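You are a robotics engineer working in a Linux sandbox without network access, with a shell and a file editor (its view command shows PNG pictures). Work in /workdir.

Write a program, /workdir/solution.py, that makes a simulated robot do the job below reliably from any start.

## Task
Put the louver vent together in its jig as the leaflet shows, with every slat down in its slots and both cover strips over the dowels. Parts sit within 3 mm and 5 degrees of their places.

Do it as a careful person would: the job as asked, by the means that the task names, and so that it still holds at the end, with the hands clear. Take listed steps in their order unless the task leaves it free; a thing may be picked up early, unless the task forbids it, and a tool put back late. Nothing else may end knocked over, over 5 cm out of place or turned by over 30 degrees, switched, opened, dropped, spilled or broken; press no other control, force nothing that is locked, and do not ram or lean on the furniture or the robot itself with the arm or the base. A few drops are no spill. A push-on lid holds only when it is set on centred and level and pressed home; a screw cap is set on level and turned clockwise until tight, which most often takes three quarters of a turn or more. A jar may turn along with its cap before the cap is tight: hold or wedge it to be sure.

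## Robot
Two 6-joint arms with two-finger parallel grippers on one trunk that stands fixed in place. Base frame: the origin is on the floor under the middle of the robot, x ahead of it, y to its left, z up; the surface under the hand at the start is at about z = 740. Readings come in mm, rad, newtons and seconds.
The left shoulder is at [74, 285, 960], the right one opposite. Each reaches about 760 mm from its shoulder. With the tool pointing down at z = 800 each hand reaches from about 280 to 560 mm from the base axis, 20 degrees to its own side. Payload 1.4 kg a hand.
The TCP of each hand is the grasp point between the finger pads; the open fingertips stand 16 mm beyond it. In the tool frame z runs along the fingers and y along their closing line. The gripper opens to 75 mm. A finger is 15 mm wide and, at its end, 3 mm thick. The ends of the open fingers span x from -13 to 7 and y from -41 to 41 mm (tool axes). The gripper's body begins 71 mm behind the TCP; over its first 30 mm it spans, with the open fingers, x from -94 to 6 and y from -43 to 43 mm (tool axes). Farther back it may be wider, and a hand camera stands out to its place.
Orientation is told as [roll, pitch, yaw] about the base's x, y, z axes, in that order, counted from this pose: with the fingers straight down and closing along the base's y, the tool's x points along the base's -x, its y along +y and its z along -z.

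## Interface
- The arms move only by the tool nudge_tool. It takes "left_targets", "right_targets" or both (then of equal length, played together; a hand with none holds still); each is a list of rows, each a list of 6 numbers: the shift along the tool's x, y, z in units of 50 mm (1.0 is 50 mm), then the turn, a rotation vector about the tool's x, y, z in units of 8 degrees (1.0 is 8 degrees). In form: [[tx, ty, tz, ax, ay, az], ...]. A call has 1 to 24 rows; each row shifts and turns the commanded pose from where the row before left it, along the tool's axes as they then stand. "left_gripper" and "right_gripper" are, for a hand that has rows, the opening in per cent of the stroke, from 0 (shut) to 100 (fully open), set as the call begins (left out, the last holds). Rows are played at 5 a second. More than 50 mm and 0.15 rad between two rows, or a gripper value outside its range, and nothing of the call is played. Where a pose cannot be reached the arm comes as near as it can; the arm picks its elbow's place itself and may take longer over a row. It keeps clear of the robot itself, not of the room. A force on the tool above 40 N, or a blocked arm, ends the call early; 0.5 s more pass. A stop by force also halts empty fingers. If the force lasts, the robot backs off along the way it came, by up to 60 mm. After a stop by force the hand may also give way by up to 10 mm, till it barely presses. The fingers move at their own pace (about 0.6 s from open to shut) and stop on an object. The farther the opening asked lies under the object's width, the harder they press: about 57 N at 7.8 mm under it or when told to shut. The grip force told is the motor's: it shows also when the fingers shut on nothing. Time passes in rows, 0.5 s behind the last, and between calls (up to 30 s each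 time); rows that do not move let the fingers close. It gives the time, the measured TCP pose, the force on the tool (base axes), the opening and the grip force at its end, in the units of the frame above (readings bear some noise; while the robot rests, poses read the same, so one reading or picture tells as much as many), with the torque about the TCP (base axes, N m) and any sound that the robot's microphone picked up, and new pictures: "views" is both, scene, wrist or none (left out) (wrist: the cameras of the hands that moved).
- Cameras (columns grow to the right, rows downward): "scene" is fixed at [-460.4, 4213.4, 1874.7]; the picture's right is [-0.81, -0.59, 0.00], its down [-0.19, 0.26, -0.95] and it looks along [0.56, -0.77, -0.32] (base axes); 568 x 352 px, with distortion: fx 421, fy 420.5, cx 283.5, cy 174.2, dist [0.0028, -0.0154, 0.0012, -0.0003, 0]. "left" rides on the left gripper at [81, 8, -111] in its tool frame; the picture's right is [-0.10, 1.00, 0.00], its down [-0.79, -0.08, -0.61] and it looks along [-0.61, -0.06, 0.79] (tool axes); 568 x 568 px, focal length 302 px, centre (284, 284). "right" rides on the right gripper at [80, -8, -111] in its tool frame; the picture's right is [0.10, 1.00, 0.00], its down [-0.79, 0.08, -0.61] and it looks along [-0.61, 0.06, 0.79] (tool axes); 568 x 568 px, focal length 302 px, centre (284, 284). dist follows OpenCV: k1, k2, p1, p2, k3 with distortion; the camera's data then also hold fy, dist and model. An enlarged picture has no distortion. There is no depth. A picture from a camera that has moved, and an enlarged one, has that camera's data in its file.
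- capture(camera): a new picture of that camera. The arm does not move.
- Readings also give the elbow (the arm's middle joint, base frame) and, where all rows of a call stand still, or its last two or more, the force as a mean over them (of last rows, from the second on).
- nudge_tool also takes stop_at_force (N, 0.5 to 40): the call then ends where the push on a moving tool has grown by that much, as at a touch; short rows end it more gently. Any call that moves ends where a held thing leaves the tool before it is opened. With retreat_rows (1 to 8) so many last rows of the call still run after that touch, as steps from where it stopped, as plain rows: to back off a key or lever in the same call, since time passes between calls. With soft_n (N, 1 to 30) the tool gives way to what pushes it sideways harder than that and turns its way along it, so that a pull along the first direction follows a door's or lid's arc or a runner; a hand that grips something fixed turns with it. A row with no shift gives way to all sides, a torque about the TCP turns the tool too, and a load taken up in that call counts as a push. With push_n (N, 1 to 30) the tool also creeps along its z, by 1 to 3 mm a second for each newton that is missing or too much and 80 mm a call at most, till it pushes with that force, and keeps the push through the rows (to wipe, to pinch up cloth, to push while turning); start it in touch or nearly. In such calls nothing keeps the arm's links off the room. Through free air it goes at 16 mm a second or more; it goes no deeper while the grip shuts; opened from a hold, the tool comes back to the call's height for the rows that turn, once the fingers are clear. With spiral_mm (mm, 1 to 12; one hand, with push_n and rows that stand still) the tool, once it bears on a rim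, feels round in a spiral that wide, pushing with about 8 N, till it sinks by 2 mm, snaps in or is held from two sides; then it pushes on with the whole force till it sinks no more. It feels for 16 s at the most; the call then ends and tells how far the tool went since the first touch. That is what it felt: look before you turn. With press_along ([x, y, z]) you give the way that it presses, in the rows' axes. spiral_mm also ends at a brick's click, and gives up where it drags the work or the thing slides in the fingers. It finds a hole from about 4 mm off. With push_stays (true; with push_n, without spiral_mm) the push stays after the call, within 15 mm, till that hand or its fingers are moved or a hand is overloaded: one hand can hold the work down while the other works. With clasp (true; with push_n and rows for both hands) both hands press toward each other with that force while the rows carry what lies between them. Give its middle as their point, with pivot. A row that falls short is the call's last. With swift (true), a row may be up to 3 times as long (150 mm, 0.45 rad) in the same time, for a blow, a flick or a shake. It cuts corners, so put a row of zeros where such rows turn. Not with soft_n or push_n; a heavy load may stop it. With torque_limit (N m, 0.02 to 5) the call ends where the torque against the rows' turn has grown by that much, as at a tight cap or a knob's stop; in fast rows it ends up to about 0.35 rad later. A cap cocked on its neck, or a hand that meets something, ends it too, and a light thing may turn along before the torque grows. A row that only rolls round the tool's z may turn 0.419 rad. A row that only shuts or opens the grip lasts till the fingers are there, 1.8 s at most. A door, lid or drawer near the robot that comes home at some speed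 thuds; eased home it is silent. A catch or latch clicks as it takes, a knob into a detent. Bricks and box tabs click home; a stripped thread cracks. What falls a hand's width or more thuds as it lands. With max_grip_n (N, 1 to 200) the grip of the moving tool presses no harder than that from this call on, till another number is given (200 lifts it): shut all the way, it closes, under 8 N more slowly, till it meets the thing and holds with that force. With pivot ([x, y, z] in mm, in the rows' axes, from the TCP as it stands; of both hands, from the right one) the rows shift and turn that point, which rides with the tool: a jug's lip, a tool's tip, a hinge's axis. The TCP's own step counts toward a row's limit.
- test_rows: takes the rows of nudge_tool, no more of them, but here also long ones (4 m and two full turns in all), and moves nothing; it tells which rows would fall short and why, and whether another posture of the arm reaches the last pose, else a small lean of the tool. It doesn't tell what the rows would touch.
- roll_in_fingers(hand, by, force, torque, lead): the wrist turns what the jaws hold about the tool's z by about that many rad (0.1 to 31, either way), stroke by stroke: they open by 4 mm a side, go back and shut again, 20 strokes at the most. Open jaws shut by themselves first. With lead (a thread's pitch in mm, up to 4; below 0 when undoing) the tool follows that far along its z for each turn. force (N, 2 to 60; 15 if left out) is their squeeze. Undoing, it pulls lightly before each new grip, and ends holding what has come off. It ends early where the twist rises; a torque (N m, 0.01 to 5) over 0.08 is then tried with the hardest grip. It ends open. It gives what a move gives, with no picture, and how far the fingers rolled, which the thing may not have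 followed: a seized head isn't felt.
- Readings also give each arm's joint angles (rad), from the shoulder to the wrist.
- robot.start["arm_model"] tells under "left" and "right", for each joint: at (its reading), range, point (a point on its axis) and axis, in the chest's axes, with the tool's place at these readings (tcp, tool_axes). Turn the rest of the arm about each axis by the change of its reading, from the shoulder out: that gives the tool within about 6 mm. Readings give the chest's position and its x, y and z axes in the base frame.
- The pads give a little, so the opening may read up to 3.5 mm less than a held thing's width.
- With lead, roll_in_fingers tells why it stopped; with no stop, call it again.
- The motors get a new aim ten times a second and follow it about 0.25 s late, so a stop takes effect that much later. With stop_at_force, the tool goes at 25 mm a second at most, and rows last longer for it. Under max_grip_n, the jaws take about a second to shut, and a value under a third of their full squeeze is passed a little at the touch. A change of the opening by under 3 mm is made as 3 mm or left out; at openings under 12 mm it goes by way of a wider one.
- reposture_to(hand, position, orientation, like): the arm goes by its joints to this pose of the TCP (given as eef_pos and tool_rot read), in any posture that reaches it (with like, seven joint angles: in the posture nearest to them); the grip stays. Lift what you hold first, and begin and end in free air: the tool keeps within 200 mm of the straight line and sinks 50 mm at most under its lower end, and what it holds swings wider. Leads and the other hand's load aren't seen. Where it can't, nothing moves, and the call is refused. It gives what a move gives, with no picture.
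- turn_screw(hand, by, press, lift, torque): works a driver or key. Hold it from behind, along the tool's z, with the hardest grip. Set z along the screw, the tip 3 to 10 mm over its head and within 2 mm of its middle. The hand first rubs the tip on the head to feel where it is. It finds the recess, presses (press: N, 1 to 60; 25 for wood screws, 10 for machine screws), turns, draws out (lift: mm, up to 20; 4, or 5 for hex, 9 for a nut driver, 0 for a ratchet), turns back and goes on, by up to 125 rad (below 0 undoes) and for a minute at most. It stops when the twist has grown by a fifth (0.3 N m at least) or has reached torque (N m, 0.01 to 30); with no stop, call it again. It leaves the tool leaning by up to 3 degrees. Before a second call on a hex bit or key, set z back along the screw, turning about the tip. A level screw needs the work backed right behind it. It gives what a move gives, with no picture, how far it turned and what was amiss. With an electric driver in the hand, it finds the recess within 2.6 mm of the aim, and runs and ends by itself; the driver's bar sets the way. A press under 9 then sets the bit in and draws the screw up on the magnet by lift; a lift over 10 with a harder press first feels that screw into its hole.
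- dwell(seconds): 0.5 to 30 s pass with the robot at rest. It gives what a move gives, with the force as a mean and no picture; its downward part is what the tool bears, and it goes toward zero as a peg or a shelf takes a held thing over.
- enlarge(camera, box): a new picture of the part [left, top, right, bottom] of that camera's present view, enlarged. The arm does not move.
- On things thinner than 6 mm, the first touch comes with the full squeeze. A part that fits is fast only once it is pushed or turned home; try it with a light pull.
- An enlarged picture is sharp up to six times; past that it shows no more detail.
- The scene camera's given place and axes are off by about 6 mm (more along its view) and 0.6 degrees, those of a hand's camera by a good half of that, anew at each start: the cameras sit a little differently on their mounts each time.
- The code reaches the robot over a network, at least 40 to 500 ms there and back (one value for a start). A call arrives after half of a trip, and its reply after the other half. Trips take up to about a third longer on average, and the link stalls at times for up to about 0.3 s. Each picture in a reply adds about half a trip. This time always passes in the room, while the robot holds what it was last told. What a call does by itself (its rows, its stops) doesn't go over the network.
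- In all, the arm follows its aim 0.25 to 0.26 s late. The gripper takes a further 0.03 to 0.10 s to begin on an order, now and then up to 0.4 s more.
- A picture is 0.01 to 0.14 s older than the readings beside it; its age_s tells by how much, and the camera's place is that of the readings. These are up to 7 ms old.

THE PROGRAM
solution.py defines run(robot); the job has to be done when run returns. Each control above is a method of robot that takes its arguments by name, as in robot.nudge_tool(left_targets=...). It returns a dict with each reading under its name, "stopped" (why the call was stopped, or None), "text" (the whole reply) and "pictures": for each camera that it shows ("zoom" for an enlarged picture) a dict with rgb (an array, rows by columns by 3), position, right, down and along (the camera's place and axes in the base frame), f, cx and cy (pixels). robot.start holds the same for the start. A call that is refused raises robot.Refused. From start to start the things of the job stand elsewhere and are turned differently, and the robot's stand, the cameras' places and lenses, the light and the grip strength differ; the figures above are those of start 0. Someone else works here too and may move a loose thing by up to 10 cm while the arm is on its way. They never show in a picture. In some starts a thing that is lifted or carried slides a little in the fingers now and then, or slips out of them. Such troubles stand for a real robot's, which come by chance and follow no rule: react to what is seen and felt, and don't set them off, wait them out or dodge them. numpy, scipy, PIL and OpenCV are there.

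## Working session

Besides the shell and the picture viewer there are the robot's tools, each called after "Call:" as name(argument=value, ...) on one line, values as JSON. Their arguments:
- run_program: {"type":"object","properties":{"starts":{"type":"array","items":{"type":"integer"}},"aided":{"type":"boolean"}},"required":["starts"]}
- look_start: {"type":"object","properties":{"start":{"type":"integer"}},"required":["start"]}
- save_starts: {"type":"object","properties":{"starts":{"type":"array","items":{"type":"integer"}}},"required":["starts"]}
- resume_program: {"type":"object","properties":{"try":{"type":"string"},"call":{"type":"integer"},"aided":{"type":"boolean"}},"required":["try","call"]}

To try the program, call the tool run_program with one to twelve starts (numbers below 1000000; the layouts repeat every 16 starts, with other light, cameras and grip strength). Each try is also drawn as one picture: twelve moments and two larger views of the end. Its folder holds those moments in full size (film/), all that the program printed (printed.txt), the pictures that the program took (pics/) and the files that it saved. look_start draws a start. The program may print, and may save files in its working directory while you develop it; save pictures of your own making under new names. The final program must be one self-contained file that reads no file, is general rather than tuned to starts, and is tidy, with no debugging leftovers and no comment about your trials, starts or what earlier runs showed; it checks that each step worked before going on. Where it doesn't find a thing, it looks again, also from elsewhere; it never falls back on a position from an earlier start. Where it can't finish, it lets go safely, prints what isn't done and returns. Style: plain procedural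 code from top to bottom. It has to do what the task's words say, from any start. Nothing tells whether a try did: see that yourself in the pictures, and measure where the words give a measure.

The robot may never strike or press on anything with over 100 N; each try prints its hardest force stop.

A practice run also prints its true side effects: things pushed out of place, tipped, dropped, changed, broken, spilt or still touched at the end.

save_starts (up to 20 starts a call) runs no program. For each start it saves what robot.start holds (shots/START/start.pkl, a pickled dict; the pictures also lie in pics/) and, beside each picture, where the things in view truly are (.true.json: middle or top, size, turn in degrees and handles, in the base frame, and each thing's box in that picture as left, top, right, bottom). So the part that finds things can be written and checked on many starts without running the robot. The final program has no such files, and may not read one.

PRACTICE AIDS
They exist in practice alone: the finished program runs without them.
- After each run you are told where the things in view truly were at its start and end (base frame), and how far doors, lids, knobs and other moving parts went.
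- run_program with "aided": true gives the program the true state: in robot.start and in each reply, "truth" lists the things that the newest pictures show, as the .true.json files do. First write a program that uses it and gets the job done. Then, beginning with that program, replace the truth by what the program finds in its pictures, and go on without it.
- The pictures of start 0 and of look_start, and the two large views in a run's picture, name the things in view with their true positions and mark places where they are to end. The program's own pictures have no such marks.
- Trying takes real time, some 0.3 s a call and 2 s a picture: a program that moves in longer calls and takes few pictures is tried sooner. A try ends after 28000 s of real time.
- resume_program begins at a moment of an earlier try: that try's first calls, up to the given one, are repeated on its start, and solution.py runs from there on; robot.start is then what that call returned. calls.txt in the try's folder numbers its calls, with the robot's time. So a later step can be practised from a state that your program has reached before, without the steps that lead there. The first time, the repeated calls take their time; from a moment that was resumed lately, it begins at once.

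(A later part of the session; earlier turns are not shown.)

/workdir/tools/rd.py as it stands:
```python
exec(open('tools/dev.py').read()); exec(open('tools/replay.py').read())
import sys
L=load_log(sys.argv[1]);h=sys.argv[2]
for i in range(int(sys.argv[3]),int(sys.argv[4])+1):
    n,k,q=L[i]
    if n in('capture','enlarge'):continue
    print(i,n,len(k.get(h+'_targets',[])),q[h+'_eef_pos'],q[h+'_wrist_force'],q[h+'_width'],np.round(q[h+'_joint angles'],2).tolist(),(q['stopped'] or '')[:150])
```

```bash
cd /workdir; sed -n 300,614p src/d_vision.py
```

```text
    restore(saved)
    return False


def prepare_search(view):
    """Straight segments of a view, and how strongly it shows an edge of each of eight directions."""
    if 'segments' in view:
        return
    smooth = cv2.GaussianBlur(view['log'], (0, 0), 0.8)
    gx, gy = (cv2.Sobel(smooth, cv2.CV_32F, a, 1 - a) / 8 for a in (1, 0))
    xx, xy, yy = (cv2.GaussianBlur((a * b).mean(2), (0, 0), 0.8) for a, b in ((gx, gx), (gx, gy), (gy, gy)))
    maps = []
    for t in np.arange(8) * np.pi / 4:
        power = np.maximum(1.5 * ((xx - yy) * np.cos(t) + 2 * xy * np.sin(t)) - (xx + yy) / 2, 0)
        maps.append(cv2.GaussianBlur(power / (power + 0.045 ** 2), (0, 0), 1.0))
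    free = np.ones(xx.shape, np.uint8)
    free[int(view['centre'][1] + view['horizon'] * view['f']):] = 0
    camera = inv(NODE[view['hand'] + ' camera']['T'])
    for side in (-1, 1):
        points = finger_points(side) + (0, side * view['reply'][view['hand'] + '_width'] / 2, 0)
        cv2.fillConvexPoly(free, cv2.convexHull(project(view, put(camera, points)).astype(np.int32)), 0)
    free = cv2.erode(free, np.ones((9, 9), np.uint8), borderValue=0)
    view['maps'] = np.where(free, np.array(maps), -1).astype(np.float16)
    warm = smooth[..., 0] - smooth[..., 1]
    around = cv2.medianBlur(np.clip(100 * warm + 100, 0, 255).astype(np.uint8), 41) / 100 - 1
    warmth = np.clip((warm - np.maximum(around, np.percentile(warm[free > 0], 60))) / 0.13, 0, 1)
    warmth[cv2.dilate((smooth @ np.float32([1, -2, 1]) > 0.45).astype(np.uint8), np.ones((5, 5))) > 0] = 0
    view['warmth'] = np.where(free, warmth, -1).astype(np.float16)
    grey = cv2.normalize(smooth.mean(2), None, 0, 255, cv2.NORM_MINMAX).astype(np.uint8)
    found = cv2.createLineSegmentDetector(cv2.LSD_REFINE_STD, 0.8, 0.6, 1.2).detect(grey)[0]
    ends = np.zeros((0, 2, 2)) if found is None else found.reshape(-1, 2, 2).astype(float)
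    middle = np.clip(ends.mean(1), 0, len(free) - 1).astype(int)
    long = np.linalg.norm(ends[:, 0] - ends[:, 1], axis=1) > 20
    view['segments'] = ends[long & (free[middle[:, 1], middle[:, 0]] > 0)]


def top_outline(name):
    """About a hundred samples of the upper edges of a thing, or of the slats in it."""
    rows, members = [], [(np.eye(4), NODE[name]['kind'])]
    if name == 'comb':
        members = [(NODE[n]['T'], 'slat') for n in family(name)[1:]]
    for T, kind in members:
        edges = MODEL[kind]['edges']
        edges = np.c_[put(T, edges[:, :3]), edges[:, 3:6] @ T[:3, :3].T, edges[:, 6]]
        upper = (edges[:, 2] > T[2, 3] - 0.1) & (np.abs(edges[:, 5]) < 0.1)
        rows.append(edges[upper | (kind == 'leaflet')])
    edges = np.vstack(rows)
    lengthwise = np.abs(edges[:, 3]) > 0.99
    level = edges[lengthwise, 2].max()
    guides = np.unique(np.round(edges[lengthwise & (edges[:, 2] > level - 0.1), 1], 1))
    guides = guides if len(members) > 1 else guides[[0, -1]]
    edges[:, 6] = np.where(lengthwise, 0.6 / lengthwise.sum(), 0.4 / max((~lengthwise).sum(), 1))
    edges = edges[JOB['rng'].permutation(len(edges))[:100]]
    return edges, guides, level


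def look_up(maps, layer, pixels):
    pixels = np.clip(np.rint(pixels), 0, maps.shape[1] - 1).astype(int)
    return maps[layer, pixels[..., 1], pixels[..., 0]].astype(np.float32)


def outline_score(view, C, edges, T, half=None):
    """Evidence of a view for an outline at each pose, and the share of it that the view shows.

    With half, the outline is that of a box of this size, whose far side is not looked for."""
    seen = inv(C) @ T
    pixels = project(view, put(seen, edges[:, :3]))
    tangents = project(view, put(seen, edges[:, :3] + edges[:, 3:6])) - pixels
    way = np.rint(np.arctan2(tangents[..., 0], -tangents[..., 1]) * 8 / np.pi).astype(int) % 8
    value = look_up(view['maps'], way, pixels)
    if half is not None:
        faces = np.sign(edges[:, :3]) * (np.abs(edges[:, :3]) > half - 0.1)
        value[(faces * inv(seen)[:, None, :3, 3] <= half).all(-1)] = -1
    weights = edges[:, 6] / edges[:, 6].sum()
    return np.maximum(value, 0) @ weights, (value >= 0) @ weights


def edge_evidence(sights, edges, T, half=None):
    """How well views, each given with its camera's pose, bear out an outline at each pose."""
    value, share = np.sum([outline_score(view, C, edges, T, half) for view, C in sights], 0)
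    return (value + 0.06) / (share + 0.6)


def colour_evidence(sights, points):
    """Dowels are redder than the wood round them. How much the views show that at each point."""
    value = np.array([look_up(view['warmth'][None], 0, project(view, put(inv(C), points))) for view, C in sights])
    return np.maximum(value, 0).sum(0) / ((value >= 0).sum(0) + 0.6)


def dowel_evidence(sights, spots, T):
    """The same for dowels at each pose; spots holds some points on the axis of each."""
    value = colour_evidence(sights, put(T, spots.reshape(-1, 3))).reshape(len(T), *spots.shape[:2])
    return (value.mean(2) + value.min(2)).mean(1) / 2


def distinct(places, score, count, mm, degrees):
    """Which are the best places (rows of x, y and an angle), no two of them alike."""
    kept, order = [], np.argsort(-score)[:3000]
    while len(order) and len(kept) < count:
        kept.append(order[0])
        d = places[order] - places[order[0]]
        order = order[(np.hypot(d[:, 0], d[:, 1]) > mm) | (np.abs((d[:, 2] + 180) % 360 - 180) > degrees)]
    return kept


def level_pose(places, height):
    return shift(places[:, 0], places[:, 1], height) @ spin(z=places[:, 2])


def places_by_edges(name, sights, height):
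    """Lay the outline along the straight segments of each view. Gives the places and their judge."""
    edges, guides, level = top_outline(name)
    half, found = np.abs(edges[:, 0]).max(), [np.zeros((0, 3))]
    turns = (0, 180) if 'stile' in name or name == 'comb' else (0,)
    for view, C in sights:
        places = []
        for a, b in on_level(view, C, view['segments'], height + level)[..., :2] @ [1, 1j]:
            spare = half + 8 - abs(b - a) / 2
            if 0 < spare < 0.8 * half + 8 and abs(a + b) < 2200:
                slide, guide, flip = grid(np.arange(-spare, spare, 4), guides, turns)
                yaw = np.angle(b - a) + np.radians(flip)
                middle = (a + b) / 2 + (slide - 1j * guide) * np.exp(1j * yaw)
                places.append(np.c_[middle.real, middle.imag, np.degrees(yaw)])
        if places:
            places = vacant(name, np.vstack(places), height)
            value, share = outline_score(view, C, edges[:50], level_pose(places, height))
            found.append(places[distinct(places, (value + 0.06) / (share + 0.4), 25, 8, 3)])
    return np.vstack(found), lambda T: edge_evidence(sights, edges, T)


def places_of_block(name, sights, height):
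    """Put the first of the block's dowels on each red spot of the views. Gives the places and their judge."""
    spots = np.array([put(NODE[n]['T'], triple([10, -4, 23], 0, 0)) for n in family(name)[1:]])
    cells = triple(*grid(np.arange(120, 900, 3), np.arange(-750, 750, 3), height + spots[0, 0, 2]))
    cells = cells[distinct(cells, colour_evidence(sights, cells), 150, 4, 1)]
    k, yaw = grid(np.arange(len(cells)), np.arange(0, 360, 3))
    middle = cells[k] @ [1, 1j, 0] - (spots[0, 0] @ [1, 1j, 0]) * np.exp(1j * np.radians(yaw))
    places, edges = vacant(name, np.c_[middle.real, middle.imag, yaw], height), top_outline(name)[0][:40]
    return places, lambda T: dowel_evidence(sights, spots, T) + edge_evidence(sights, edges, T) / 2


def level_guesses(name, sights):
    """The poses, with their scores, at which a thing that stands on the table fits all the views best."""
    half = MODEL[NODE[name]['kind']]['half']
    height = TABLE + half[2]
    places, judge = (places_of_block if name == 'block' else places_by_edges)(name, sights, height)
    if not len(places):
        return []
    for count, stride in ((40, 3.0), (20, 2.0), (10, 1.0)):
        places = np.repeat(places[distinct(places, judge(level_pose(places, height)), count, 10, 4)], 20, 0)
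        steps = JOB['rng'].standard_normal(places.shape) * stride * (1, 1, 30 / half[0])
        places = places + steps * (np.arange(len(places)) % 20 > 0)[:, None]
    if 'stile' not in name and len(family(name)) == 1:
        places[:, 2] %= 180
    T = level_pose(places, height)
    score = judge(T)
    return [(score[k], T[k]) for k in distinct(places, score, 5, 14, 5) if score[k] > 0.75 * score.max()]


def vacant(name, places, height):
    """Those places at which a thing would be clear of the other things."""
    half = MODEL[NODE[name]['kind']]['half']
    foot = triple(*grid(np.linspace(-0.9, 0.9, 5), (-0.7, 0, 0.7), -1)) * half + 3 * UP
    nearest = put(level_pose(places, height), foot)[..., 0].min(1)
    places = places[(nearest > max(pose('jig')[0, 3] - 260, 110)) & (np.abs(places[:, 1]) < 900)]
    for T, kind in obstacles(family(name)):
        size = MODEL[kind]['half']
        near = np.hypot(*(places[:, :2] - T[:2, 3]).T) < np.linalg.norm(half) + np.linalg.norm(size)
        points = put(inv(T) @ level_pose(places[near], height), foot)
        near[near] = (np.abs(points) < size - 1).all(-1).any(-1)
        places = places[~near]
    return places


def blot_known(view, C):
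    """The view with the edges of the known things marked as telling nothing."""
    mask, bodies = np.zeros(view['warmth'].shape, np.uint8), bodies_in_room(view['hand'])
    for name in things():
        edges = visible_edges(view, C, NODE[name]['kind'], pose(name), bodies)[0]
        ends = put(inv(C) @ pose(name), edges[:, None, :3] + edges[:, None, 3:6] * [[-7], [7]])
        cv2.polylines(mask, list(np.rint(project(view, ends)).astype(np.int32)), False, 1, 3)
    return dict(view, maps=np.where(mask, np.float16(-1), view['maps']))


def frames_along(middles, ways):
    """Frames at these points with x along these ways."""
    x = unit(ways)
    y = unit(np.cross(UP + 1e-6, x))
    return frame(middles, np.stack([x, y, np.cross(x, y)], -1))


def stray_lines(sights, longest):
    """Set each segment out in depth to where the other views show it too. Gives those that no known thing explains."""
    heights = TABLE + np.array(grid(*[np.arange(-2, 105, 3.0)] * 2)).T[..., None]
    samples = np.c_[triple(np.linspace(0.05, 0.95, 8), 0, 0), np.tile((0.1, 0, 0, 1), (8, 1))]
    lines, scores = [np.zeros((2, 3))], [0]
    for view, C in sights:
        for segment in view['segments']:
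            a, b = on_level(view, C, segment, heights).transpose(1, 0, 2)
            T, length = frame(a, (b - a)[..., None] * (1, 0, 0)), np.linalg.norm(b - a, axis=1)
            own = edge_evidence([(view, C)], samples, T[:1])[0]
            likely = (length < longest) & (over_bench((a + b) / 2) > -150)
            if own > 0.2 and likely.any():
                value = edge_evidence([sight for sight in sights if sight[0] is not view], samples, T) * likely
                k = value.argmax()
                lines.append([a[k], b[k]])
                scores.append(own * value[k] ** 2 * min(length[k], 120) ** 0.5)
    lines = np.array(lines)
    middles = lines.mean(1, keepdims=True)
    free = point_clearance(middles, obstacles())
    free[point_clearance(middles + 30 * UP, [body for body in obstacles() if body[1] == 'leaflet']) < 30] = 0
    return lines[[k for k in np.argsort(scores)[::-1] if 2.5 < free[k] < 70][:30]]


def bars_on_lines(kind, sights):
    """Lay an edge of a bar along each stray line, rolled and slid in all ways. Gives the best poses and their judge."""
    half, found = MODEL[kind]['half'], [np.zeros((0, 4, 4))]
    box = np.vstack(bar(half, 8, 2)[0])
    box[:, 6] = np.where(box[:, 3], 0.6, 0.4) / np.where(box[:, 3], 32, len(box) - 32)
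    for a, b in stray_lines(sights, 2 * half[0] + 10):
        spare = half[0] + 6 - np.linalg.norm(b - a) / 2
        sides = (1,) if half[1] == half[2] else (1, -1)
        roll, side, slide = grid(np.arange(0, 360, 12), sides, np.arange(-spare, spare, 5))
        T = frames_along((a + b) / 2, b - a) @ spin(x=roll) @ shift(slide, side * half[1], half[2])
        T = T[put(T, corners(half))[..., 2].min(1) > TABLE - 12]
        places = np.c_[T[:, :2, 3], np.degrees(np.arcsin(np.abs(T[:, 2, 1])))]
        found.append(T[distinct(places, edge_evidence(sights, box, T, half), 4, 15, 20)])
    return np.vstack(found), lambda T: edge_evidence(sights, box, T, half)


def dowels_on_spots(sights):
    """Lay a dowel through each red spot over the bench, in all ways. Gives the best poses and their judge."""
    rng, spots = JOB['rng'], triple([[-24, -12, 0, 12, 24]], 0, 0)
    cells = triple(*grid(np.arange(120, 850, 4), np.arange(-700, 700, 4), TABLE + np.arange(5, 75, 5)))
    score = np.concatenate([colour_evidence(sights, part) for part in np.array_split(cells, 20)])
    best = np.argsort(-score)[:3000]
    best = best[point_clearance(cells[best, None], obstacles(['comb'])) > 2.5]
    found = [np.zeros((0, 4, 4))]
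    for cell in cells[best[distinct(cells[best] * (1, 1, 0), score[best], 60, 9, 1)]]:
        T = frames_along(cell, rng.normal(0, (1, 1, 0.4), (600, 3))) @ shift(rng.uniform(-24, 24, 600))
        found.append(T[np.argsort(-dowel_evidence(sights, spots, T))[:2]])
    return np.vstack(found), lambda T: dowel_evidence(sights, spots, T)


def fallen_guesses(name, sights):
    """The poses, with their scores, at which a part that may lie anyhow fits all the views best."""
    rng, kind, sights = JOB['rng'], NODE[name]['kind'], [(blot_known(view, C), C) for view, C in sights]
    edges, half = MODEL[kind]['edges'], MODEL[kind]['half']
    T, judge = dowels_on_spots(sights) if kind == 'dowel' else bars_on_lines(kind, sights)
    if not len(T):
        return []
    core = edges[::len(edges) // 40 + 1, :3] * np.maximum(1 - 4 / half, 0)
    shaped = 'stile' in kind or kind == 'rail'    # these look different on each of their sides
    for count, mm in ((120, 3), (80, 3), (50, 2), (30, 2), (20, 1.5), (20, 1), (20, 1), (20, 0.6)):
        steps = rng.standard_normal((len(T[:count]), 30, 6)) * mm * np.r_[2, 1, 1, 1 / half[1:].max(), 1 / half[[0, 0]]]
        tried = T[:count, None] @ twist(steps * (rng.random(steps.shape) < 0.4) * (np.arange(30) > 0)[:, None])
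        score = judge(tried.reshape(-1, 4, 4)).reshape(-1, 30)
        if not shaped:
            score -= out_of_place(tried, core)
        T, score = tried[np.arange(len(tried)), score.argmax(1)], score.max(1)
        T, score = T[np.argsort(-score)], -np.sort(-score)
    if shaped:
        turns = np.vstack([spin(x=np.arange(0, 360, 90)) @ spin(z=flip) for flip in (0, 180)])
        T = (T[:, None] @ turns).reshape(-1, 4, 4)
        score = edge_evidence(sights, edges, T, half) + np.repeat(score, len(turns)) - out_of_place(T, core)
    places = np.c_[T[:, :2, 3], (90 * T[:, 2, 2] + 45 * T[:, 2, 1]) * shaped]
    return [(score[k], T[k]) for k in distinct(places, score, 5, 8, 25)]


def out_of_place(T, core):
    """The cost of poses at which the points of a part's core stick in something or rest on nothing."""
    points = put(T, core)
    inside, afloat = -point_clearance(points, obstacles(['comb', 'block'])), point_clearance(points, obstacles()) - 9
    return 0.05 * np.maximum(inside, 0) + 0.01 * np.maximum(afloat, 0)


def try_pose(name, T, views, level):
    """Set a thing at a pose in the room, standing level there or not, and fit it to the views. Gives its tally."""
    degrees = 150 / MODEL[NODE[name]['kind']]['half'][0]
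    doubt = spread((2.5, 2.5, 0.25), (0.12, 0.12, degrees)) if level else spread((4, 2, 2), (5, degrees, degrees))
    set_node(name, 'jig', inv(pose('jig')) @ T, doubt)
    members = [n for n in family(name) if n not in ('comb', 'block')]
    return sum(sum(measure_all(view, members).values()) for view in views)


def find(names, views, least, methods=(level_guesses,)):
    """Look all over these views for things, and keep the best find. True if there is one."""
    sights = []
    for view in views:
        take_reading(view['reply'])
        prepare_search(view)
        sights.append((view, pose(view['hand'] + ' camera')))
    saved, best = snapshot(), (least, None)
    for name, method in itertools.product(names, methods):
        for _, T in method(name, sights):
            score = credit(try_pose(name, T, views, method is level_guesses))
            others = obstacles([*family(name), 'comb', 'block'])
            if score > best[0] and point_clearance(pose(name)[None, :3, 3], others) > -1:
                best = score, snapshot()
            restore(saved)
    if best[1]:
        restore(best[1])
    return bool(best[1])


def list_things():
    """Name all the things of the job; the slats and dowels begin in their holders."""
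    for name in ('leaflet', 'comb', 'block', 'near stile', 'far stile', 'rail 1', 'rail 2', 'strip 1', 'strip 2'):
        set_node(name, 'jig', np.eye(4), np.zeros(6), name.rstrip(' 12'))
        NODE[name]['known'] = False
    for k in range(8):
        set_node(f'slat {k + 1}', 'comb', shift(0, 28 * k - 98, 16), spread((1, 0.4, 0.2), (1.5, 0.1, 0.3)), 'slat')
    for k in range(4):
        set_node(f'dowel {k + 1}', 'block', shift(45 * k - 67.5, 0, 23) @ spin(y=-90),
                 spread((0.2, 0.6, 0.6), (0, 1.5, 1.5)), 'dowel')
```

```bash
cd /workdir; ls runs | tail -30; python3 tools/sum.py 023 2>&1 | cut -c1-260 | head -150; cat tools/drops.py
```

```text
021_start107
021_start108
021_start109
021_start111
021_start97
021_start99
022_start208
022_start210
022_start211
022_start212
022_start214
022_start215
022_start217
022_start218
022_start219
022_start220
022_start221
022_start223
023_start304
023_start305
023_start306
023_start307
023_start308
023_start309
023_start311
023_start312
023_start314
023_start317
023_start318
023_start319
start304 ['[354] END 4 t=871 cpu=66 rss=469'] legs 17
     [97] glide : arm was stopped; [99] search ['near stile']; [137] DROP near stile ['glide', 'g', 'settle', 'g'] [355.9 1; [139] glide : arm was stopped; [148] put_in : near stile had slid in fingers; [188] go : arm was stopped; [190] search ['rail 2']; [318
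     worst [(99, 'slat 7 from the left'), (99, 'slat 8 from the left')]
start305 ['[278] END 2 t=750 cpu=52 rss=495'] legs 14
     [51] DROP far stile ['glide', 'g', 'take', 'g'] [415.1 376.9; [53] glide : arm was stopped; [55] search ['far stile']; [132] DROP near stile ['glide', 'g', 'settle', 'g'] [274.9 6; [134] glide : arm was stopped; [144] put_in : near stile had slid in finge
     worst [(99, 'slat 7 from the left'), (99, 'slat 8 from the left')]
start306 ['[1243] END 18 t=2744 cpu=133 rss=476'] legs 63
     [98] DROP near stile ['glide', 'g', 'take', 'g'] [521.8 292.; [100] glide : arm was stopped; [102] search ['near stile']; [247] DROP rail 2 ['glide', 'g', 'settle', 'g'] [452.8 -79.4; [249] glide : arm was stopped; [251] search ['rail 2']; [341] DROP dowe
     worst [(2.3, 'slat 2 from the left'), (2.4, 'slat 8 from the left')]
start307 ['[791] END 7 t=1726 cpu=110 rss=470'] legs 27
     [64] DROP far stile ['go', 'g', 'put_in', 'g'] [616.9 145. 8; [66] go : arm was stopped; [68] search ['far stile']; [255] DROP rail 2 ['go', 'g', 'put_in', 'g'] [503.2 -95.6 80; [257] go : arm was stopped; [259] search ['rail 2']; [417] DROP dowel 4 ['gli
     worst [(99, 'slat 7 from the left'), (99, 'slat 8 from the left')]
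start308 ['[512] END 5 t=1315 cpu=70 rss=469'] legs 19
     [106] DROP near stile ['glide', 'g', 'take', 'g'] [526.8 353; [108] glide : arm was stopped; [110] search ['near stile']; [187] DROP rail 2 ['glide', 'g', 'settle', 'g'] [440.9 -62.6; [189] glide : arm was stopped; [191] search ['rail 2']; [272] DROP rail
     worst [(99, 'slat 7 from the left'), (99, 'slat 8 from the left')]
start309 ['[566] END 6 t=1561 cpu=70 rss=476'] legs 35
     [102] DROP near stile ['go', 'g', 'go', 'g'] [429.1 171.4 84; [104] go : arm was stopped; [106] search ['near stile']; [402] DROP dowel 4 ['glide', 'g', 'settle', 'g'] [559.9 -73.; [404] glide : arm was stopped; [406] search ['dowel 4']; [440] take : dowe
     worst [(99, 'slat 7 from the left'), (99, 'slat 8 from the left')]
start311 ['[1410] END 15 t=3058 cpu=233 rss=480'] legs 71
     [55] DROP far stile ['go', 'g', 'put_in', 'g'] [402. 434.9 8; [57] go : arm was stopped; [59] search ['far stile']; [75] take : far stile was not where it had been; [76] search ['far stile']; [196] DROP rail 1 ['go', 'g', 'put_in', 'g'] [ 515.1 -103.3 ; [
     worst [(99, 'near strip'), (99, 'slat 7 from the left')]
start312 ['[503] END 5 t=1220 cpu=83 rss=507'] legs 24
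     [55] DROP far stile ['go', 'g', 'put_in', 'g'] [365.1 336.2 ; [57] go : arm was stopped; [59] search ['far stile']; [168] take : fingers missed rail 2; [169] search ['rail 2']; [194] DROP rail 1 ['go', 'g', 'go', 'g'] [ 621.6 -317.7 819.; [196] go : arm w
     worst [(99, 'slat 7 from the left'), (99, 'slat 8 from the left')]
start314 ['[313] END 3 t=808 cpu=56 rss=470'] legs 14
     [65] DROP far stile ['glide', 'g', 'settle', 'g'] [595.2 125; [67] glide : arm was stopped; [69] search ['far stile']; [141] DROP near stile ['glide', 'g', 'settle', 'g'] [410.5 1; [143] glide : arm was stopped; [145] search ['near stile']; [210] go : arm
     worst [(99, 'slat 7 from the left'), (99, 'slat 8 from the left')]
start317 ['[383] END 3 t=1071 cpu=68 rss=410'] legs 18
     [61] DROP far stile ['go', 'g', 'put_in', 'g'] [573.9 140.6 ; [63] go : arm was stopped; [65] search ['far stile']; [164] DROP near stile ['glide', 'g', 'settle', 'g'] [404.7 1; [166] glide : arm was stopped; [168] go : arm was stopped; [181] check_seat :
     worst [(99, 'slat 7 from the left'), (99, 'slat 8 from the left')]
start318 ['[1622] END 17 t=4793 cpu=225 rss=497'] legs 80
     [51] take : fingers missed far stile; [52] search ['far stile']; [88] DROP far stile ['glide', 'g', 'settle', 'g'] [447.7 62.; [90] glide : arm was stopped; [98] put_in : far stile had slid in fingers; [144] DROP near stile ['go', 'g', 'put_in', 'g'] [324
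     worst [(10.6, 'near strip'), (99, 'slat 8 from the left')]
start319 ['[1567] END 14 t=3745 cpu=260 rss=469'] legs 85
     [91] DROP near stile ['glide', 'g', 'take', 'g'] [355.6 359.; [93] glide : arm was stopped; [95] search ['near stile']; [120] next_leg : no way to take it was found; [168] put_in : near stile was not seen in hand; [193] put_in : near stile was not seen in
     worst [(99, 'slat 7 from the left'), (99, 'slat 8 from the left')]
# development only: lets a carried part fall now and then, to practise the recovery
_play,_DR=play,dict(rng=None,done={})
def play(hand,commands,width=None,**o):
    import inspect
    _DR['rng']=_DR['rng'] or np.random.default_rng(int(abs(JOB['reply']['left_eef_pos'][0])*1000)+TR['calls']);R=_DR['rng']
    name=ARM[hand]['holds'];st=[f.function for f in inspect.stack(0)[1:6]]
    if name and not _DR['done'].get(name) and len(commands)>5 and ('go' in st or 'take' in st or 'settle' in st) and 'drive_again' not in st:
        if R.random()<DROP[NODE[name]['kind'].split()[-1]]*(1 if 'go' in st else 0.3):
            _DR['done'][name]=1;n=int(R.integers(3,len(commands)));_play(hand,commands[:n],width,**o)
            note('  DROP',name,st[:4],pose(name)[:3,3]);_play(hand,[ARM[hand]['command']]*5,ARM[hand]['width']+14);_play(hand,[ARM[hand]['command']]*6,0);return False
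    return _play(hand,commands,width,**o)
DROP=dict(stile=.25,rail=.2,dowel=.15,slat=.18,strip=.4)
```

```bash
cd /workdir; for r in 305 317; do echo == $r; grep -n "SETBACK\|DROP\|LEG\|leg\|Stopped" runs/023_start$r/trace.txt | tail -32 | cut -c1-230; done; cat tools/trace.py | head -80
```

```text
== 305
23:[77] LEG far stile left cost 0.0 tip [-1.6 -0.1  1. ] z [0.21, 0.0, -0.98] lift 0.0 rel 54
35:[105] LEG near stile left cost 0.0 tip [-0.7  0.  -3. ] z [0.0, 0.0, -1.0] open 58 askew 0 lift 0.0 rel 54
40:[118] LEG near stile left cost 0.0 tip [-0.5 -0.  -1.4] z [0.0, -0.0, -1.0] lift 0.0 rel 54
43:[132]   DROP near stile ['glide', 'g', 'settle', 'g'] [274.9  67.3 795.3]
44:[134] SETBACK in glide : the arm was stopped
45:[135] LEG near stile left cost 1.0 tip [-0.4  0.  -1.7] z [0.0, -0.0, -1.0] lift 0.0 rel 54
48:[144] SETBACK in put_in : the near stile had slid in the fingers
49:[145] LEG near stile left cost 4.0 tip [ 0.6 -0.2 16.5] z [0.0, -0.05, -1.0] lift 0.0 rel 54
61:[176] LEG rail 2 right cost 3.7 tip [-15.9   0.    1.9] z [0.71, 0.0, -0.71] open 58 askew 0 lift 0.0 rel 54
67:[195] LEG rail 2 right cost 11.0 tip [-19.9   0.    0.5] z [0.71, -0.0, -0.71] stop [ 440.4 -345.   759. ] aloft False
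71:[206] LEG rail 2 right cost 3.5 tip [-15.9   0.    1.9] z [0.71, 0.0, -0.71] open 58 askew 0 lift 0.0 rel 54
76:[225] LEG rail 2 right cost 2.0 tip [-17.6  -0.1   1. ] z [0.71, -0.0, -0.7] lift 0.0 rel 54
79:[230] SETBACK in go : the arm was stopped
80:[231] SETBACK in next_leg : no way to take it was found
81:[232] SETBACK in next_leg : no way to take it was found
82:[233] SETBACK in next_leg : no way to take it was found
83:[234] SETBACK in next_leg : no way to take it was found
84:[235] LEG rail 2 right cost 14.0 tip [-17.6  -0.1   1. ] z [0.71, -0.0, -0.7] stop [554.3 106.4 759. ] aloft False
86:[246] SETBACK in settle : the hand did not get to its place
87:[247] LEG rail 2 right cost 12.0 tip [-17.4  -0.2   0.7] z [0.71, -0.0, -0.7] stop [564.9  69.1 759. ] aloft False
89:[255] SETBACK in settle : the hand did not get to its place
90:[256] SETBACK in next_leg : no way to take it was found
91:[257] SETBACK in next_leg : no way to take it was found
92:[258] SETBACK in next_leg : no way to take it was found
93:[259] SETBACK in next_leg : no way to take it was found
94:[260] SETBACK in next_leg : no way to take it was found
95:[261] SETBACK in next_leg : no way to take it was found
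96:[262] SETBACK in next_leg : no way to take it was found
97:[263] SETBACK in next_leg : no way to take it was found
98:[264] LEG rail 2 right cost 10.5 tip [-17.1  -0.2   0.6] z [0.72, -0.0, -0.69] stop [548.9  24.5 759. ] aloft False
100:[267]   DROP rail 2 ['go', 'g', 'go', 'g'] [539.4  54.3 759.2]
101:[269] SETBACK in go : the arm was stopped
== 317
50:[140] LEG near stile left cost 0.1 tip [-0.7  0.  -1.5] z [0.21, 0.0, -0.98] open 58 askew 0 lift 0.0 rel 54
55:[153] LEG near stile left cost 0.0 tip [0.1 0.1 0.8] z [0.2, 0.01, -0.98] lift 0.0 rel 54
57:[164]   DROP near stile ['glide', 'g', 'settle', 'g'] [404.7 125.6 794. ]
58:[166] SETBACK in glide : the arm was stopped
59:[167] LEG near stile left cost 1.0 tip [0.4 0.2 0.6] z [0.2, 0.01, -0.98] lift 0.0 rel 53
61:[168] SETBACK in go : the arm was stopped
67:[181] SETBACK in check_seat : the near stile lies beside its seat
68:[182] LEG near stile left cost 0.6 tip [-0.6  0.  -0.2] z [0.41, 0.0, -0.91] open 58 askew 0 lift 0.0 rel 54
74:[201] LEG near stile left cost 0.0 tip [-2.1  0.1  0.5] z [0.41, -0.0, -0.91] lift 0.0 rel 54
85:[226] LEG rail 1 right cost 14.1 tip [-31.4   0.    1. ] z [0.57, 0.0, -0.82] open 58 askew 8 stop [433.1  -5.7 883.7] aloft True
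91:[244] LEG rail 1 right cost 10.7 tip [-34.2   0.1  -2.6] z [0.57, -0.01, -0.82] stop [495.9 -99.6 906.9] aloft True
92:[249] LEG rail 1 left cost 6.9 tip [-46.9   0.    1. ] z [0.57, 0.0, -0.82] open 58 askew 0 lift 0.0 rel 54
98:[263] LEG rail 1 left cost 0.0 tip [-45.9   0.    0.5] z [0.57, 0.0, -0.82] lift 0.0 rel 54
109:[294] LEG rail 2 right cost 6.1 tip [-16.1   0.   -1.5] z [0.21, 0.0, -0.98] open 66 askew 30 lift 0.0 rel 54
114:[307] LEG rail 2 right cost 0.6 tip [-14.3   0.2  15.5] z [0.19, -0.02, -0.98] lift 0.0 rel 53
126:[331] SETBACK in put_in : the rail 2 did not go in
127:[332] LEG rail 2 right cost 3.5 tip [-17.7   0.1  16.3] z [0.12, -0.03, -0.99] lift 1.0 rel 53
139:[357] SETBACK in put_in : the rail 2 did not go in
140:[358] SETBACK in next_leg : no way to take it was found
141:[359] SETBACK in next_leg : no way to take it was found
142:[360] SETBACK in next_leg : no way to take it was found
143:[361] SETBACK in next_leg : no way to take it was found
144:[362] SETBACK in next_leg : no way to take it was found
145:[363] SETBACK in next_leg : no way to take it was found
146:[364] SETBACK in next_leg : no way to take it was found
147:[365] SETBACK in next_leg : no way to take it was found
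148:[366] SETBACK in next_leg : no way to take it was found
149:[367] SETBACK in next_leg : no way to take it was found
150:[368] SETBACK in next_leg : no way to take it was found
151:[369] SETBACK in next_leg : no way to take it was found
152:[370] SETBACK in next_leg : no way to take it was found
153:[371] SETBACK in next_leg : no way to take it was found
# development tail: wraps the program's functions, writes trace.txt, overlay pictures and a replay log
import pickle,time,os,traceback
np.set_printoptions(precision=1,suppress=True,linewidth=200)
TR=dict(f=None,n=0,calls=0,views=0,t0=time.time(),log=[],stop=globals().get('STOP_AFTER'),pics=True,quiet=0)
def note(*a):
    print(f"[{TR['calls']}]",*a,file=TR['f'],flush=True)
def _draw(v,names=None):
    im=np.clip(np.exp(v['log'])-12,0,255)[...,::-1]/255.;im=(255*im**.8).astype(np.uint8)
    im=cv2.resize(im,None,fx=1.5,fy=1.5,interpolation=cv2.INTER_CUBIC);C=pose(v['hand']+' camera');B=bodies_in_room(v['hand'])
    for n in things():
        if n in('comb','block'):continue
        e,uv,nn,J=visible_edges(v,C,NODE[n]['kind'],pose(n),B)
        for p in (uv+.5)*1.5-.5: cv2.circle(im,tuple((p*16).astype(int).tolist()),18,(255,0,255) if names and n in names else (0,255,0),-1,cv2.LINE_AA,4)
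    cv2.imwrite(f"v{v['id']:03d}.jpg",im[::-1,::-1],[1,85])
def _dump(fn,x=None): pickle.dump((snapshot(),JOB['reply'],JOB['rng'],JOB['seated'],TR['calls'],TR['views'],x,JOB['bench']),open(fn+'.pkl','wb'))
def _wrap(name,before=None,after=None):
    f=globals()[name]
    def g(*a,**k):
        c=before(*a,**k) if before else None
        try: r=f(*a,**k)
        except Setback as e:
            if not getattr(e,'told',0): e.told=1;note('SETBACK in',name,':',e);_dump(f"sb{TR['calls']:04d}",(name,a,k))
            raise
        if after: after(r,c,*a,**k)
        return r
    globals()[name]=g
def _tell(leg):
    G=leg['grasp'];k=NODE[leg['name']]['kind']
    o=f"{leg['name']} {leg['hand']} cost {leg['cost']:.1f} tip {put(G,[(0,0,16)])[0]} z {G[:3,2].round(2).tolist()}"
    if 'approach' in leg: o+=f" open {leg['opening']:.0f} askew {min(gap(leg['approach'],S@G)[1] for S in symmetries(k)):.0f}"
    return o+(f" stop {leg['stopover'][:3,3]} aloft {leg['aloft']}" if 'stopover' in leg else f" lift {leg['part'][2,3]:.1f} rel {leg['release']:.0f}")
def _dt(A,B): d=untwist(inv(A)@B);return np.r_[d[:3],np.degrees(d[3:])]
def _mv(r,c,*a): TR['views']+=1;r['id']=TR['views'];r['call']=TR['calls']
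_wrap('make_view',after=_mv)
_wrap('next_leg',after=lambda r,c,*s:note('LEG',_tell(r)))
def _rf(r,c,name,views,*a,**k):
    s=snapshot();t=[measure_all(v,[name])[name] for v in views];restore(s)
    note('  refit',name,r is not None,'v',[v['id'] for v in views],'moved',_dt(c,NODE[name]['T']),'tally',*[x.round().astype(int).ravel().tolist() for x in t])
    if TR['pics']:
        for v in views: take_reading(v['reply']);_draw(v,[name])
    restore(s)
_wrap('refit',lambda name,*a,**k:NODE[name]['T'],_rf)
_wrap('settle',lambda *a,**k:TR['calls'],lambda r,c,h,T,*a,**k:note('  settle',h[0],TR['calls']-c,_dt(T,pose(h))) if TR['calls']-c>2 or gap(T,pose(h))[0]>1 else 0)
_wrap('set_grip',after=lambda r,c,h,w:note(f"  grip {h[0]} {w:.0f} -> {ARM[h]['width']} {JOB['reply'][h+'_grip_force']}N"))
def _os(r,c,*a):
    if TR.get('last')!=r.round(2).tolist(): note('  off',r.ravel(),'F',JOB['reply'][NODE[a[0]]['parent']+'_wrist_force'] if NODE[a[0]]['parent'] in HANDS else '')
    TR['last']=r.round(2).tolist()
_wrap('off_seat',after=_os)
def _fd(r,c,names,views,*a,**k):
    if not names: return
    note('  find',names,r,[(n,pose(n)[:3,3].round().tolist(),round(np.degrees(np.arctan2(pose(n)[1,0],pose(n)[0,0])))) for n in names if known(n)],'v',views[0]['id'],views[-1]['id'])
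    if len(views)<5 and TR['pics']:
        s=snapshot()
        for v in views: take_reading(v['reply']);_draw(v,names)
        restore(s)
def _fb4(names,views,*a):
    if len(a)>1: _dump(f"find{TR['calls']:04d}",(names,[(v['hand'],v['call'],v['reply']) for v in views],a[0]))
_wrap('find',_fb4,_fd)
for _n in('take','leave','put_in','check_seat','go','glide','choose_view','plan_leg'): _wrap(_n)
for _n in('search','push_home','drive_again','put_away','park'): _wrap(_n,lambda *a,_n=_n:note(' ',_n,[x for x in a if isinstance(x,str)]))
class _Stop(BaseException): pass
def _fb(seat):
    _dump(f"state{len(JOB['seated']):02d}")
    if TR['stop'] is not None and len(JOB['seated'])>=TR['stop']: raise _Stop()
    note('SEAT',len(JOB['seated']),seat['title'],f"t={time.time()-TR['t0']:.0f} cpu={time.process_time():.0f}")
_wrap('fill',_fb)
class _Robot:
    def __init__(s,r): s.r=r;s.start=r.start;s.file=open('log.pkl','wb');s.keep('start',{},r.start)
    def keep(s,n,k,q):
        q=dict(q)
        if q.get('pictures'): q['pictures']={c:dict(p,rgb=cv2.imencode('.png',np.asarray(p['rgb']))[1]) for c,p in q['pictures'].items() if c!='scene'}
        pickle.dump((n,k,q),s.file);s.file.flush()
    def __getattr__(s,n):
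        if n=='Refused': return s.r.Refused
        def f(**k):
            q=getattr(s.r,n)(**k);TR['calls']+=1;s.keep(n,k,q)
            if q.get('stopped'): note('  STOPPED',q['stopped'])
            for l in q['text'].split('\n'):
                if 'reach' in l or 'sound' in l or 'hear' in l: note('  TEXT',l[:200])
            return q
```

```bash
cd /workdir; awk -F'[][]' '$2>=225 && $2<=280' runs/023_start305/trace.txt | cut -c1-250; python3 tools/rd.py 023_start305 right 226 270 | cut -c1-220; cat /tmp/r4.py; cat tools/dev.py; cat tools/replay.py
```

```text
[225] LEG rail 2 right cost 2.0 tip [-17.6  -0.1   1. ] z [0.71, -0.0, -0.7] lift 0.0 rel 54
[225]   park ['left']
[230]   TEXT right hand out of reach, approached as far as the arm can: row 12 (row 12: the arm would meet the robot's body; short by 13.0 mm and 0.017 rad)
[230] SETBACK in go : the arm was stopped
[231] SETBACK in next_leg : no way to take it was found
[232] SETBACK in next_leg : no way to take it was found
[233] SETBACK in next_leg : no way to take it was found
[234] SETBACK in next_leg : no way to take it was found
[235] LEG rail 2 right cost 14.0 tip [-17.6  -0.1   1. ] z [0.71, -0.0, -0.7] stop [554.3 106.4 759. ] aloft False
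[242]   refit rail 2 True v [54] moved [-0.2  0.   0.2  0.1  0.  -0.1] tally [43, 55, 17, 24]
[246] SETBACK in settle : the hand did not get to its place
[247] LEG rail 2 right cost 12.0 tip [-17.4  -0.2   0.7] z [0.71, -0.0, -0.7] stop [564.9  69.1 759. ] aloft False
[251]   refit rail 2 True v [55] moved [-0.3  0.1 -0.1 -0.3  0.7  0.3] tally [39, 52, 18, 22]
[255] SETBACK in settle : the hand did not get to its place
[256] SETBACK in next_leg : no way to take it was found
[257] SETBACK in next_leg : no way to take it was found
[258] SETBACK in next_leg : no way to take it was found
[259] SETBACK in next_leg : no way to take it was found
[260] SETBACK in next_leg : no way to take it was found
[261] SETBACK in next_leg : no way to take it was found
[262] SETBACK in next_leg : no way to take it was found
[263] SETBACK in next_leg : no way to take it was found
[264] LEG rail 2 right cost 10.5 tip [-17.1  -0.2   0.6] z [0.72, -0.0, -0.69] stop [548.9  24.5 759. ] aloft False
[264]   park ['left']
[267]   DROP rail 2 ['go', 'g', 'go', 'g'] [539.4  54.3 759.2]
[269] SETBACK in go : the arm was stopped
[271]   put_away ['right']
[274]   grip r 56 -> 55.4 0.0N
[275]   park ['right']
[278]   park ['left']
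[278] END 2 t=750 cpu=52 rss=495
226 nudge_tool 0 [433.2, -362.5, 834.1] [-0.1, -0.7, -2.0] 37.5 [-0.39, 0.64, 0.0, 1.65, 1.04, 0.81, -1.78] 
227 nudge_tool 0 [433.3, -362.5, 834.3] [0.5, 0.3, -2.0] 37.5 [-0.39, 0.64, 0.0, 1.65, 1.04, 0.81, -1.78] 
228 nudge_tool 24 [514.7, -96.1, 915.5] [2.3, 0.0, -1.5] 37.5 [0.3, 0.55, 0.0, 1.48, 0.52, 1.18, -0.12] 
229 nudge_tool 24 [422.3, 114.2, 864.6] [0.3, 0.0, -0.7] 37.5 [0.96, 1.04, 0.0, 0.76, 1.01, 2.12, 0.86] 
230 nudge_tool 15 [348.4, 176.1, 820.8] [1.7, -2.2, 8.7] 37.5 [1.2, 1.26, 0.0, 0.57, 1.12, 2.41, 1.19] 
231 dwell 0 [348.4, 176.1, 821.0] [0.3, -1.6, 8.8] 37.5 [1.2, 1.26, 0.0, 0.57, 1.12, 2.41, 1.19] 
232 dwell 0 [348.4, 176.1, 821.0] [1.4, -1.8, 8.7] 37.5 [1.2, 1.26, 0.0, 0.57, 1.12, 2.41, 1.19] 
233 dwell 0 [348.3, 176.1, 820.9] [0.8, -1.7, 9.0] 37.5 [1.2, 1.26, 0.0, 0.57, 1.12, 2.41, 1.19] 
234 dwell 0 [348.3, 176.1, 820.9] [2.1, -1.8, 8.4] 37.5 [1.2, 1.26, 0.0, 0.57, 1.12, 2.41, 1.19] 
235 dwell 0 [348.2, 176.1, 820.9] [0.4, -1.6, 7.8] 37.5 [1.2, 1.26, 0.0, 0.57, 1.12, 2.41, 1.19] 
236 nudge_tool 4 [356.0, 171.2, 828.8] [-0.7, 1.3, 2.9] 37.5 [1.17, 1.24, 0.0, 0.56, 1.13, 2.35, 1.14] 
237 nudge_tool 24 [486.9, 157.6, 839.3] [-0.2, 0.4, 2.1] 37.5 [0.7, 1.23, 0.0, 0.6, 0.67, 0.99, -0.44] 
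238 nudge_tool 7 [515.2, 125.2, 789.8] [-2.3, 0.3, 3.4] 37.5 [0.61, 1.35, 0.0, 0.56, 0.65, 0.87, -0.63] 
239 nudge_tool 0 [515.5, 124.7, 789.6] [-3.0, -0.8, 4.7] 37.5 [0.61, 1.35, 0.0, 0.56, 0.66, 0.87, -0.63] 
240 nudge_tool 0 [515.6, 124.7, 789.7] [-1.7, 1.3, 4.9] 37.5 [0.61, 1.35, 0.0, 0.56, 0.66, 0.87, -0.63] 
241 dwell 0 [515.6, 124.7, 789.7] [-1.4, 0.5, 4.0] 37.5 [0.61, 1.35, 0.0, 0.56, 0.66, 0.87, -0.63] 
243 nudge_tool 16 [517.6, 127.0, 785.9] [-3.7, -3.3, 8.1] 37.5 [0.6, 1.37, 0.0, 0.56, 0.63, 0.84, -0.62] 
244 nudge_tool 17 [540.4, 103.8, 777.9] [2.7, 3.1, 4.7] 37.5 [0.58, 1.31, 0.0, 0.68, 0.55, 0.95, -0.69] 
245 nudge_tool 15 [542.4, 97.3, 780.1] [1.3, 0.6, 2.4] 37.5 [0.57, 1.31, 0.0, 0.67, 0.58, 0.97, -0.67] 
246 nudge_tool 15 [541.3, 92.3, 782.4] [-0.8, -0.6, 0.7] 37.5 [0.57, 1.31, 0.0, 0.65, 0.62, 0.98, -0.67] 
247 dwell 0 [541.3, 92.3, 782.5] [-0.3, 0.2, 1.1] 37.5 [0.57, 1.31, 0.0, 0.65, 0.62, 0.98, -0.67] 
248 nudge_tool 10 [537.7, 88.8, 777.5] [0.4, 1.6, 2.1] 37.5 [0.55, 1.33, 0.0, 0.64, 0.63, 0.86, -0.74] 
249 nudge_tool 0 [537.7, 88.5, 777.4] [1.4, 3.0, 2.2] 37.5 [0.54, 1.33, 0.0, 0.64, 0.63, 0.86, -0.74] 
250 dwell 0 [537.7, 88.5, 777.4] [0.1, 1.4, 2.3] 37.5 [0.54, 1.33, 0.0, 0.64, 0.63, 0.86, -0.74] 
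252 nudge_tool 16 [537.8, 89.3, 775.1] [-5.3, -3.6, 6.5] 37.5 [0.54, 1.31, 0.0, 0.71, 0.56, 0.84, -0.71] 
253 nudge_tool 17 [548.5, 64.0, 779.2] [0.1, 0.4, 3.0] 37.5 [0.5, 1.26, 0.0, 0.76, 0.58, 0.88, -0.74] 
254 nudge_tool 15 [549.9, 58.3, 782.2] [-1.7, 0.1, 1.9] 37.5 [0.5, 1.24, 0.0, 0.78, 0.59, 0.91, -0.73] 
255 nudge_tool 14 [550.2, 56.3, 784.9] [1.4, 1.5, 0.0] 37.5 [0.5, 1.24, 0.0, 0.78, 0.6, 0.92, -0.73] 
256 dwell 0 [549.8, 56.7, 784.5] [-1.0, -1.3, -0.2] 37.5 [0.5, 1.24, 0.0, 0.78, 0.6, 0.92, -0.73] 
257 dwell 0 [549.8, 56.7, 784.5] [-1.2, 0.5, 1.1] 37.5 [0.5, 1.24, 0.0, 0.78, 0.6, 0.92, -0.73] 
258 dwell 0 [549.8, 56.7, 784.5] [0.0, -1.0, 0.3] 37.5 [0.5, 1.24, 0.0, 0.78, 0.6, 0.92, -0.73] 
259 dwell 0 [549.8, 56.7, 784.5] [-1.4, -1.1, -0.5] 37.5 [0.5, 1.24, 0.0, 0.78, 0.6, 0.92, -0.73] 
260 dwell 0 [549.8, 56.7, 784.5] [0.3, -0.4, 0.3] 37.5 [0.5, 1.24, 0.0, 0.78, 0.6, 0.92, -0.73] 
261 dwell 0 [549.8, 56.7, 784.5] [0.1, -0.7, 1.4] 37.5 [0.5, 1.24, 0.0, 0.78, 0.6, 0.92, -0.73] 
262 dwell 0 [549.8, 56.7, 784.5] [-0.6, -1.3, 0.4] 37.5 [0.5, 1.24, 0.0, 0.78, 0.6, 0.92, -0.73] 
263 dwell 0 [549.8, 56.7, 784.5] [0.3, 0.1, -0.6] 37.5 [0.5, 1.24, 0.0, 0.78, 0.6, 0.92, -0.73] 
264 dwell 0 [549.8, 56.7, 784.5] [0.3, 0.9, -0.4] 37.5 [0.5, 1.24, 0.0, 0.78, 0.6, 0.92, -0.73] 
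265 nudge_tool 0 [549.8, 56.8, 784.5] [-0.7, -1.0, 0.5] 37.5 [0.5, 1.24, 0.0, 0.78, 0.6, 0.92, -0.73] 
266 nudge_tool 0 [549.9, 56.7, 784.5] [0.0, -0.3, 0.8] 37.5 [0.5, 1.24, 0.0, 0.78, 0.6, 0.92, -0.73] 
267 nudge_tool 7 [532.5, 46.3, 775.1] [1.9, 2.1, 3.7] 37.5 [0.47, 1.28, 0.0, 0.74, 0.74, 0.76, -0.99] 
268 nudge_tool 5 [528.7, 40.0, 766.7] [2.3, 1.3, 1.4] 51.3 [0.46, 1.28, 0.0, 0.76, 0.74, 0.77, -0.99] 
269 nudge_tool 6 [528.0, 37.8, 766.3] [1.2, 2.0, 2.1] 38.0 [0.46, 1.29, 0.0, 0.75, 0.76, 0.77, -0.99] 
270 dwell 0 [528.0, 37.8, 766.3] [1.7, 0.5, 2.0] 38.0 [0.46, 1.29, 0.0, 0.75, 0.76, 0.77, -0.99] 
exec(open('tools/dev.py').read()); exec(open('tools/replay.py').read())
def study(run,sb,name):
    s,seats=load_state(run,sb);seat=seats[len(s[3])];T=pose(name);kind=NODE[name]['kind']
    print(run,seat['title'],name,NODE[name]['parent'],T[:3,3].round(),T[:3,0])
    G,w,c=grasps(kind);c=np.where(self_clear(kind,G),c,np.inf)
    for h in HANDS:
        if NODE[name]['parent']!=h:
            t=ways_to_take(h,name,G,w,c)[0];print('  take',h,np.isfinite(t).sum(),np.sort(t)[:4])
        a=ways_to_seat(h,name,seat,G,w,c)[0];print('  seat',h,np.isfinite(a).sum(),np.sort(a)[:4])
    leg=plan_leg(name,seat);print('  leg',leg and leg['cost'])
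    print('  near',[(n,round(float(point_clearance(marks(name)[None],[(pose(n),NODE[n]['kind'])])[0]))) for n in things() if n!=name and np.linalg.norm(pose(n)[:3,3]-T[:3,3])<200])
study('023_start304','sb0334','dowel 1');study('023_start312','sb0486','dowel 3');study('023_start307','sb0771','dowel 2')
study('023_start305','sb0262','rail 2');study('023_start317','sb0359','rail 2')
import os,sys,glob,pickle,time
os.environ['OMP_NUM_THREADS']=os.environ['OPENBLAS_NUM_THREADS']='1'
for _f in sorted(glob.glob('/workdir/src/*.py')): exec(compile(open(_f).read(),_f,'exec'))
np.set_printoptions(precision=2,suppress=True,linewidth=190)
def rgb_of(v): return np.clip(np.exp(v['log'])-12,0,255).astype(np.uint8)
def draw(v,names=None,scale=1,gamma=.8,fingers=False):
    im=(255*(rgb_of(v)[...,::-1]/255.)**gamma).astype(np.uint8)
    im=cv2.resize(im,None,fx=scale,fy=scale,interpolation=cv2.INTER_CUBIC);C=pose(v['hand']+' camera');B=bodies_in_room(v['hand'])
    L=[(NODE[n]['kind'],pose(n),B) for n in (things() if names is None else names)]
    if fingers: L+=[(k,pose(v['hand'])@o,[]) for k,o in finger_offsets(ARM[v['hand']]['width']).items()]
    for k,T,B in L:
        e,uv,n,J=visible_edges(v,C,k,T,B)
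        for p,q in zip((uv+.5)*scale-.5,n):
            t=np.array([q[1],-q[0]])*1.2*scale
            cv2.line(im,tuple(((p-t)*16).astype(int).tolist()),tuple(((p+t)*16).astype(int).tolist()),(0,255,0),1,cv2.LINE_AA,4)
    return im[::-1,::-1]
def sheet(ims,cols,path='/workdir/view/a.jpg',scale=1):
    ims=[cv2.resize(np.ascontiguousarray(i),None,fx=scale,fy=scale,interpolation=cv2.INTER_AREA) for i in ims]
    ims+=[0*ims[0]]*(-len(ims)%cols)
    cv2.imwrite(path,np.vstack([np.hstack(ims[i:i+cols]) for i in range(0,len(ims),cols)]),[1,88])
def load_survey(run):
    L=pickle.load(open(f'/workdir/runs/{run}/log.pkl','rb'));NODE.clear();ARM.clear();build_models();start_filter(L[0]);V=[]
    for r in L[1:]:
        take_reading(r)
        for h,p in (r.get('pictures') or {}).items(): V.append(make_view(h,p))
    return L,V
def truth_of(L):
    T={}
    for r in L:
        tr=r.get('truth') or []
        for t in (tr['things'] if isinstance(tr,dict) else tr): T[(t['name'],tuple(t['centre']))]=t
    return list(T.values())
def miss(name,TR):
    key=NODE[name]['kind'].split()[-1];c=[t for t in TR if t['name'].endswith(key)]
    if not c: return np.full(2,np.nan)
    d=[pose(name)[:2,3]-t['centre'][:2] for t in c];return min(d,key=np.linalg.norm)
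def ortho(v,T,P):
    return sample(rgb_of(v),project(v,put(inv(pose(v['hand']+' camera'))@T,P.reshape(-1,3))).reshape(P.shape[:2]+(2,)))[...,::-1].copy()
def full_survey(run):
    L,V=load_survey(run);sight_jig(V[0]);sight_jig(V[7])
    for v in V: measure_all(v)
    list_things();o=[]
    for n in ('comb','near stile','far stile','strip 1','strip 2','rail 1','rail 2','block','leaflet'):
        find(n,V,least=.3);o.append(JOB['score'][0])
        if n=='far stile': tell_stiles_apart(V)
    return L,V,np.array(o)
# exec after dev.py:  replay(run, state, calls=None) runs fill() from a saved state on the logged replies
import pickle
class _Done(BaseException): pass
def load_log(run):
    L=[];f=open(glob.glob(f'/workdir/runs/{run}')[0]+'/log.pkl','rb')
    while True:
        try: L.append(pickle.load(f))
        except Exception: return L
def decode(q):
    q=dict(q)
    if q.get('pictures'): q['pictures']={c:dict(p,rgb=cv2.imdecode(p['rgb'],1)) for c,p in q['pictures'].items()}
    return q
class Replay:
    replay=True
    class Refused(Exception): pass
    def __init__(s,L,at,until): s.L=L;s.at=at;s.until=until;s.start=decode(L[0][2])
    def __getattr__(s,n):
        def f(**k):
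            s.at+=1
            if s.at>=len(s.L) or s.at>s.until or s.L[s.at][0]!=n: print('replay ends at',s.at,n);raise _Done()
            return decode(s.L[s.at][2])
        return f
def load_state(run,name):
    build_models();s=pickle.load(open(glob.glob(f'/workdir/runs/{run}')[0]+f'/{name}.pkl','rb'))
    restore(s[0]);JOB.update(reply=s[1],rng=s[2],seated=s[3],eyes=[],setbacks=[],missed=[],shyness=0);JOB['bench']=s[7] if len(s)>7 else ConvexHull(np.vstack([marks(n) for n in things()])[:,:2]).equations;seats=list_seats()
    for seat,n in zip(seats,s[3]): seat['name']=n
    return s,seats
def replay(run,k,until=1e9):
    s,seats=load_state(run,f'state{k:02d}');JOB['robot']=Replay(load_log(run),s[4],until)
    try: print(fill(seats[k]))
    except _Done: pass
    return seats
```

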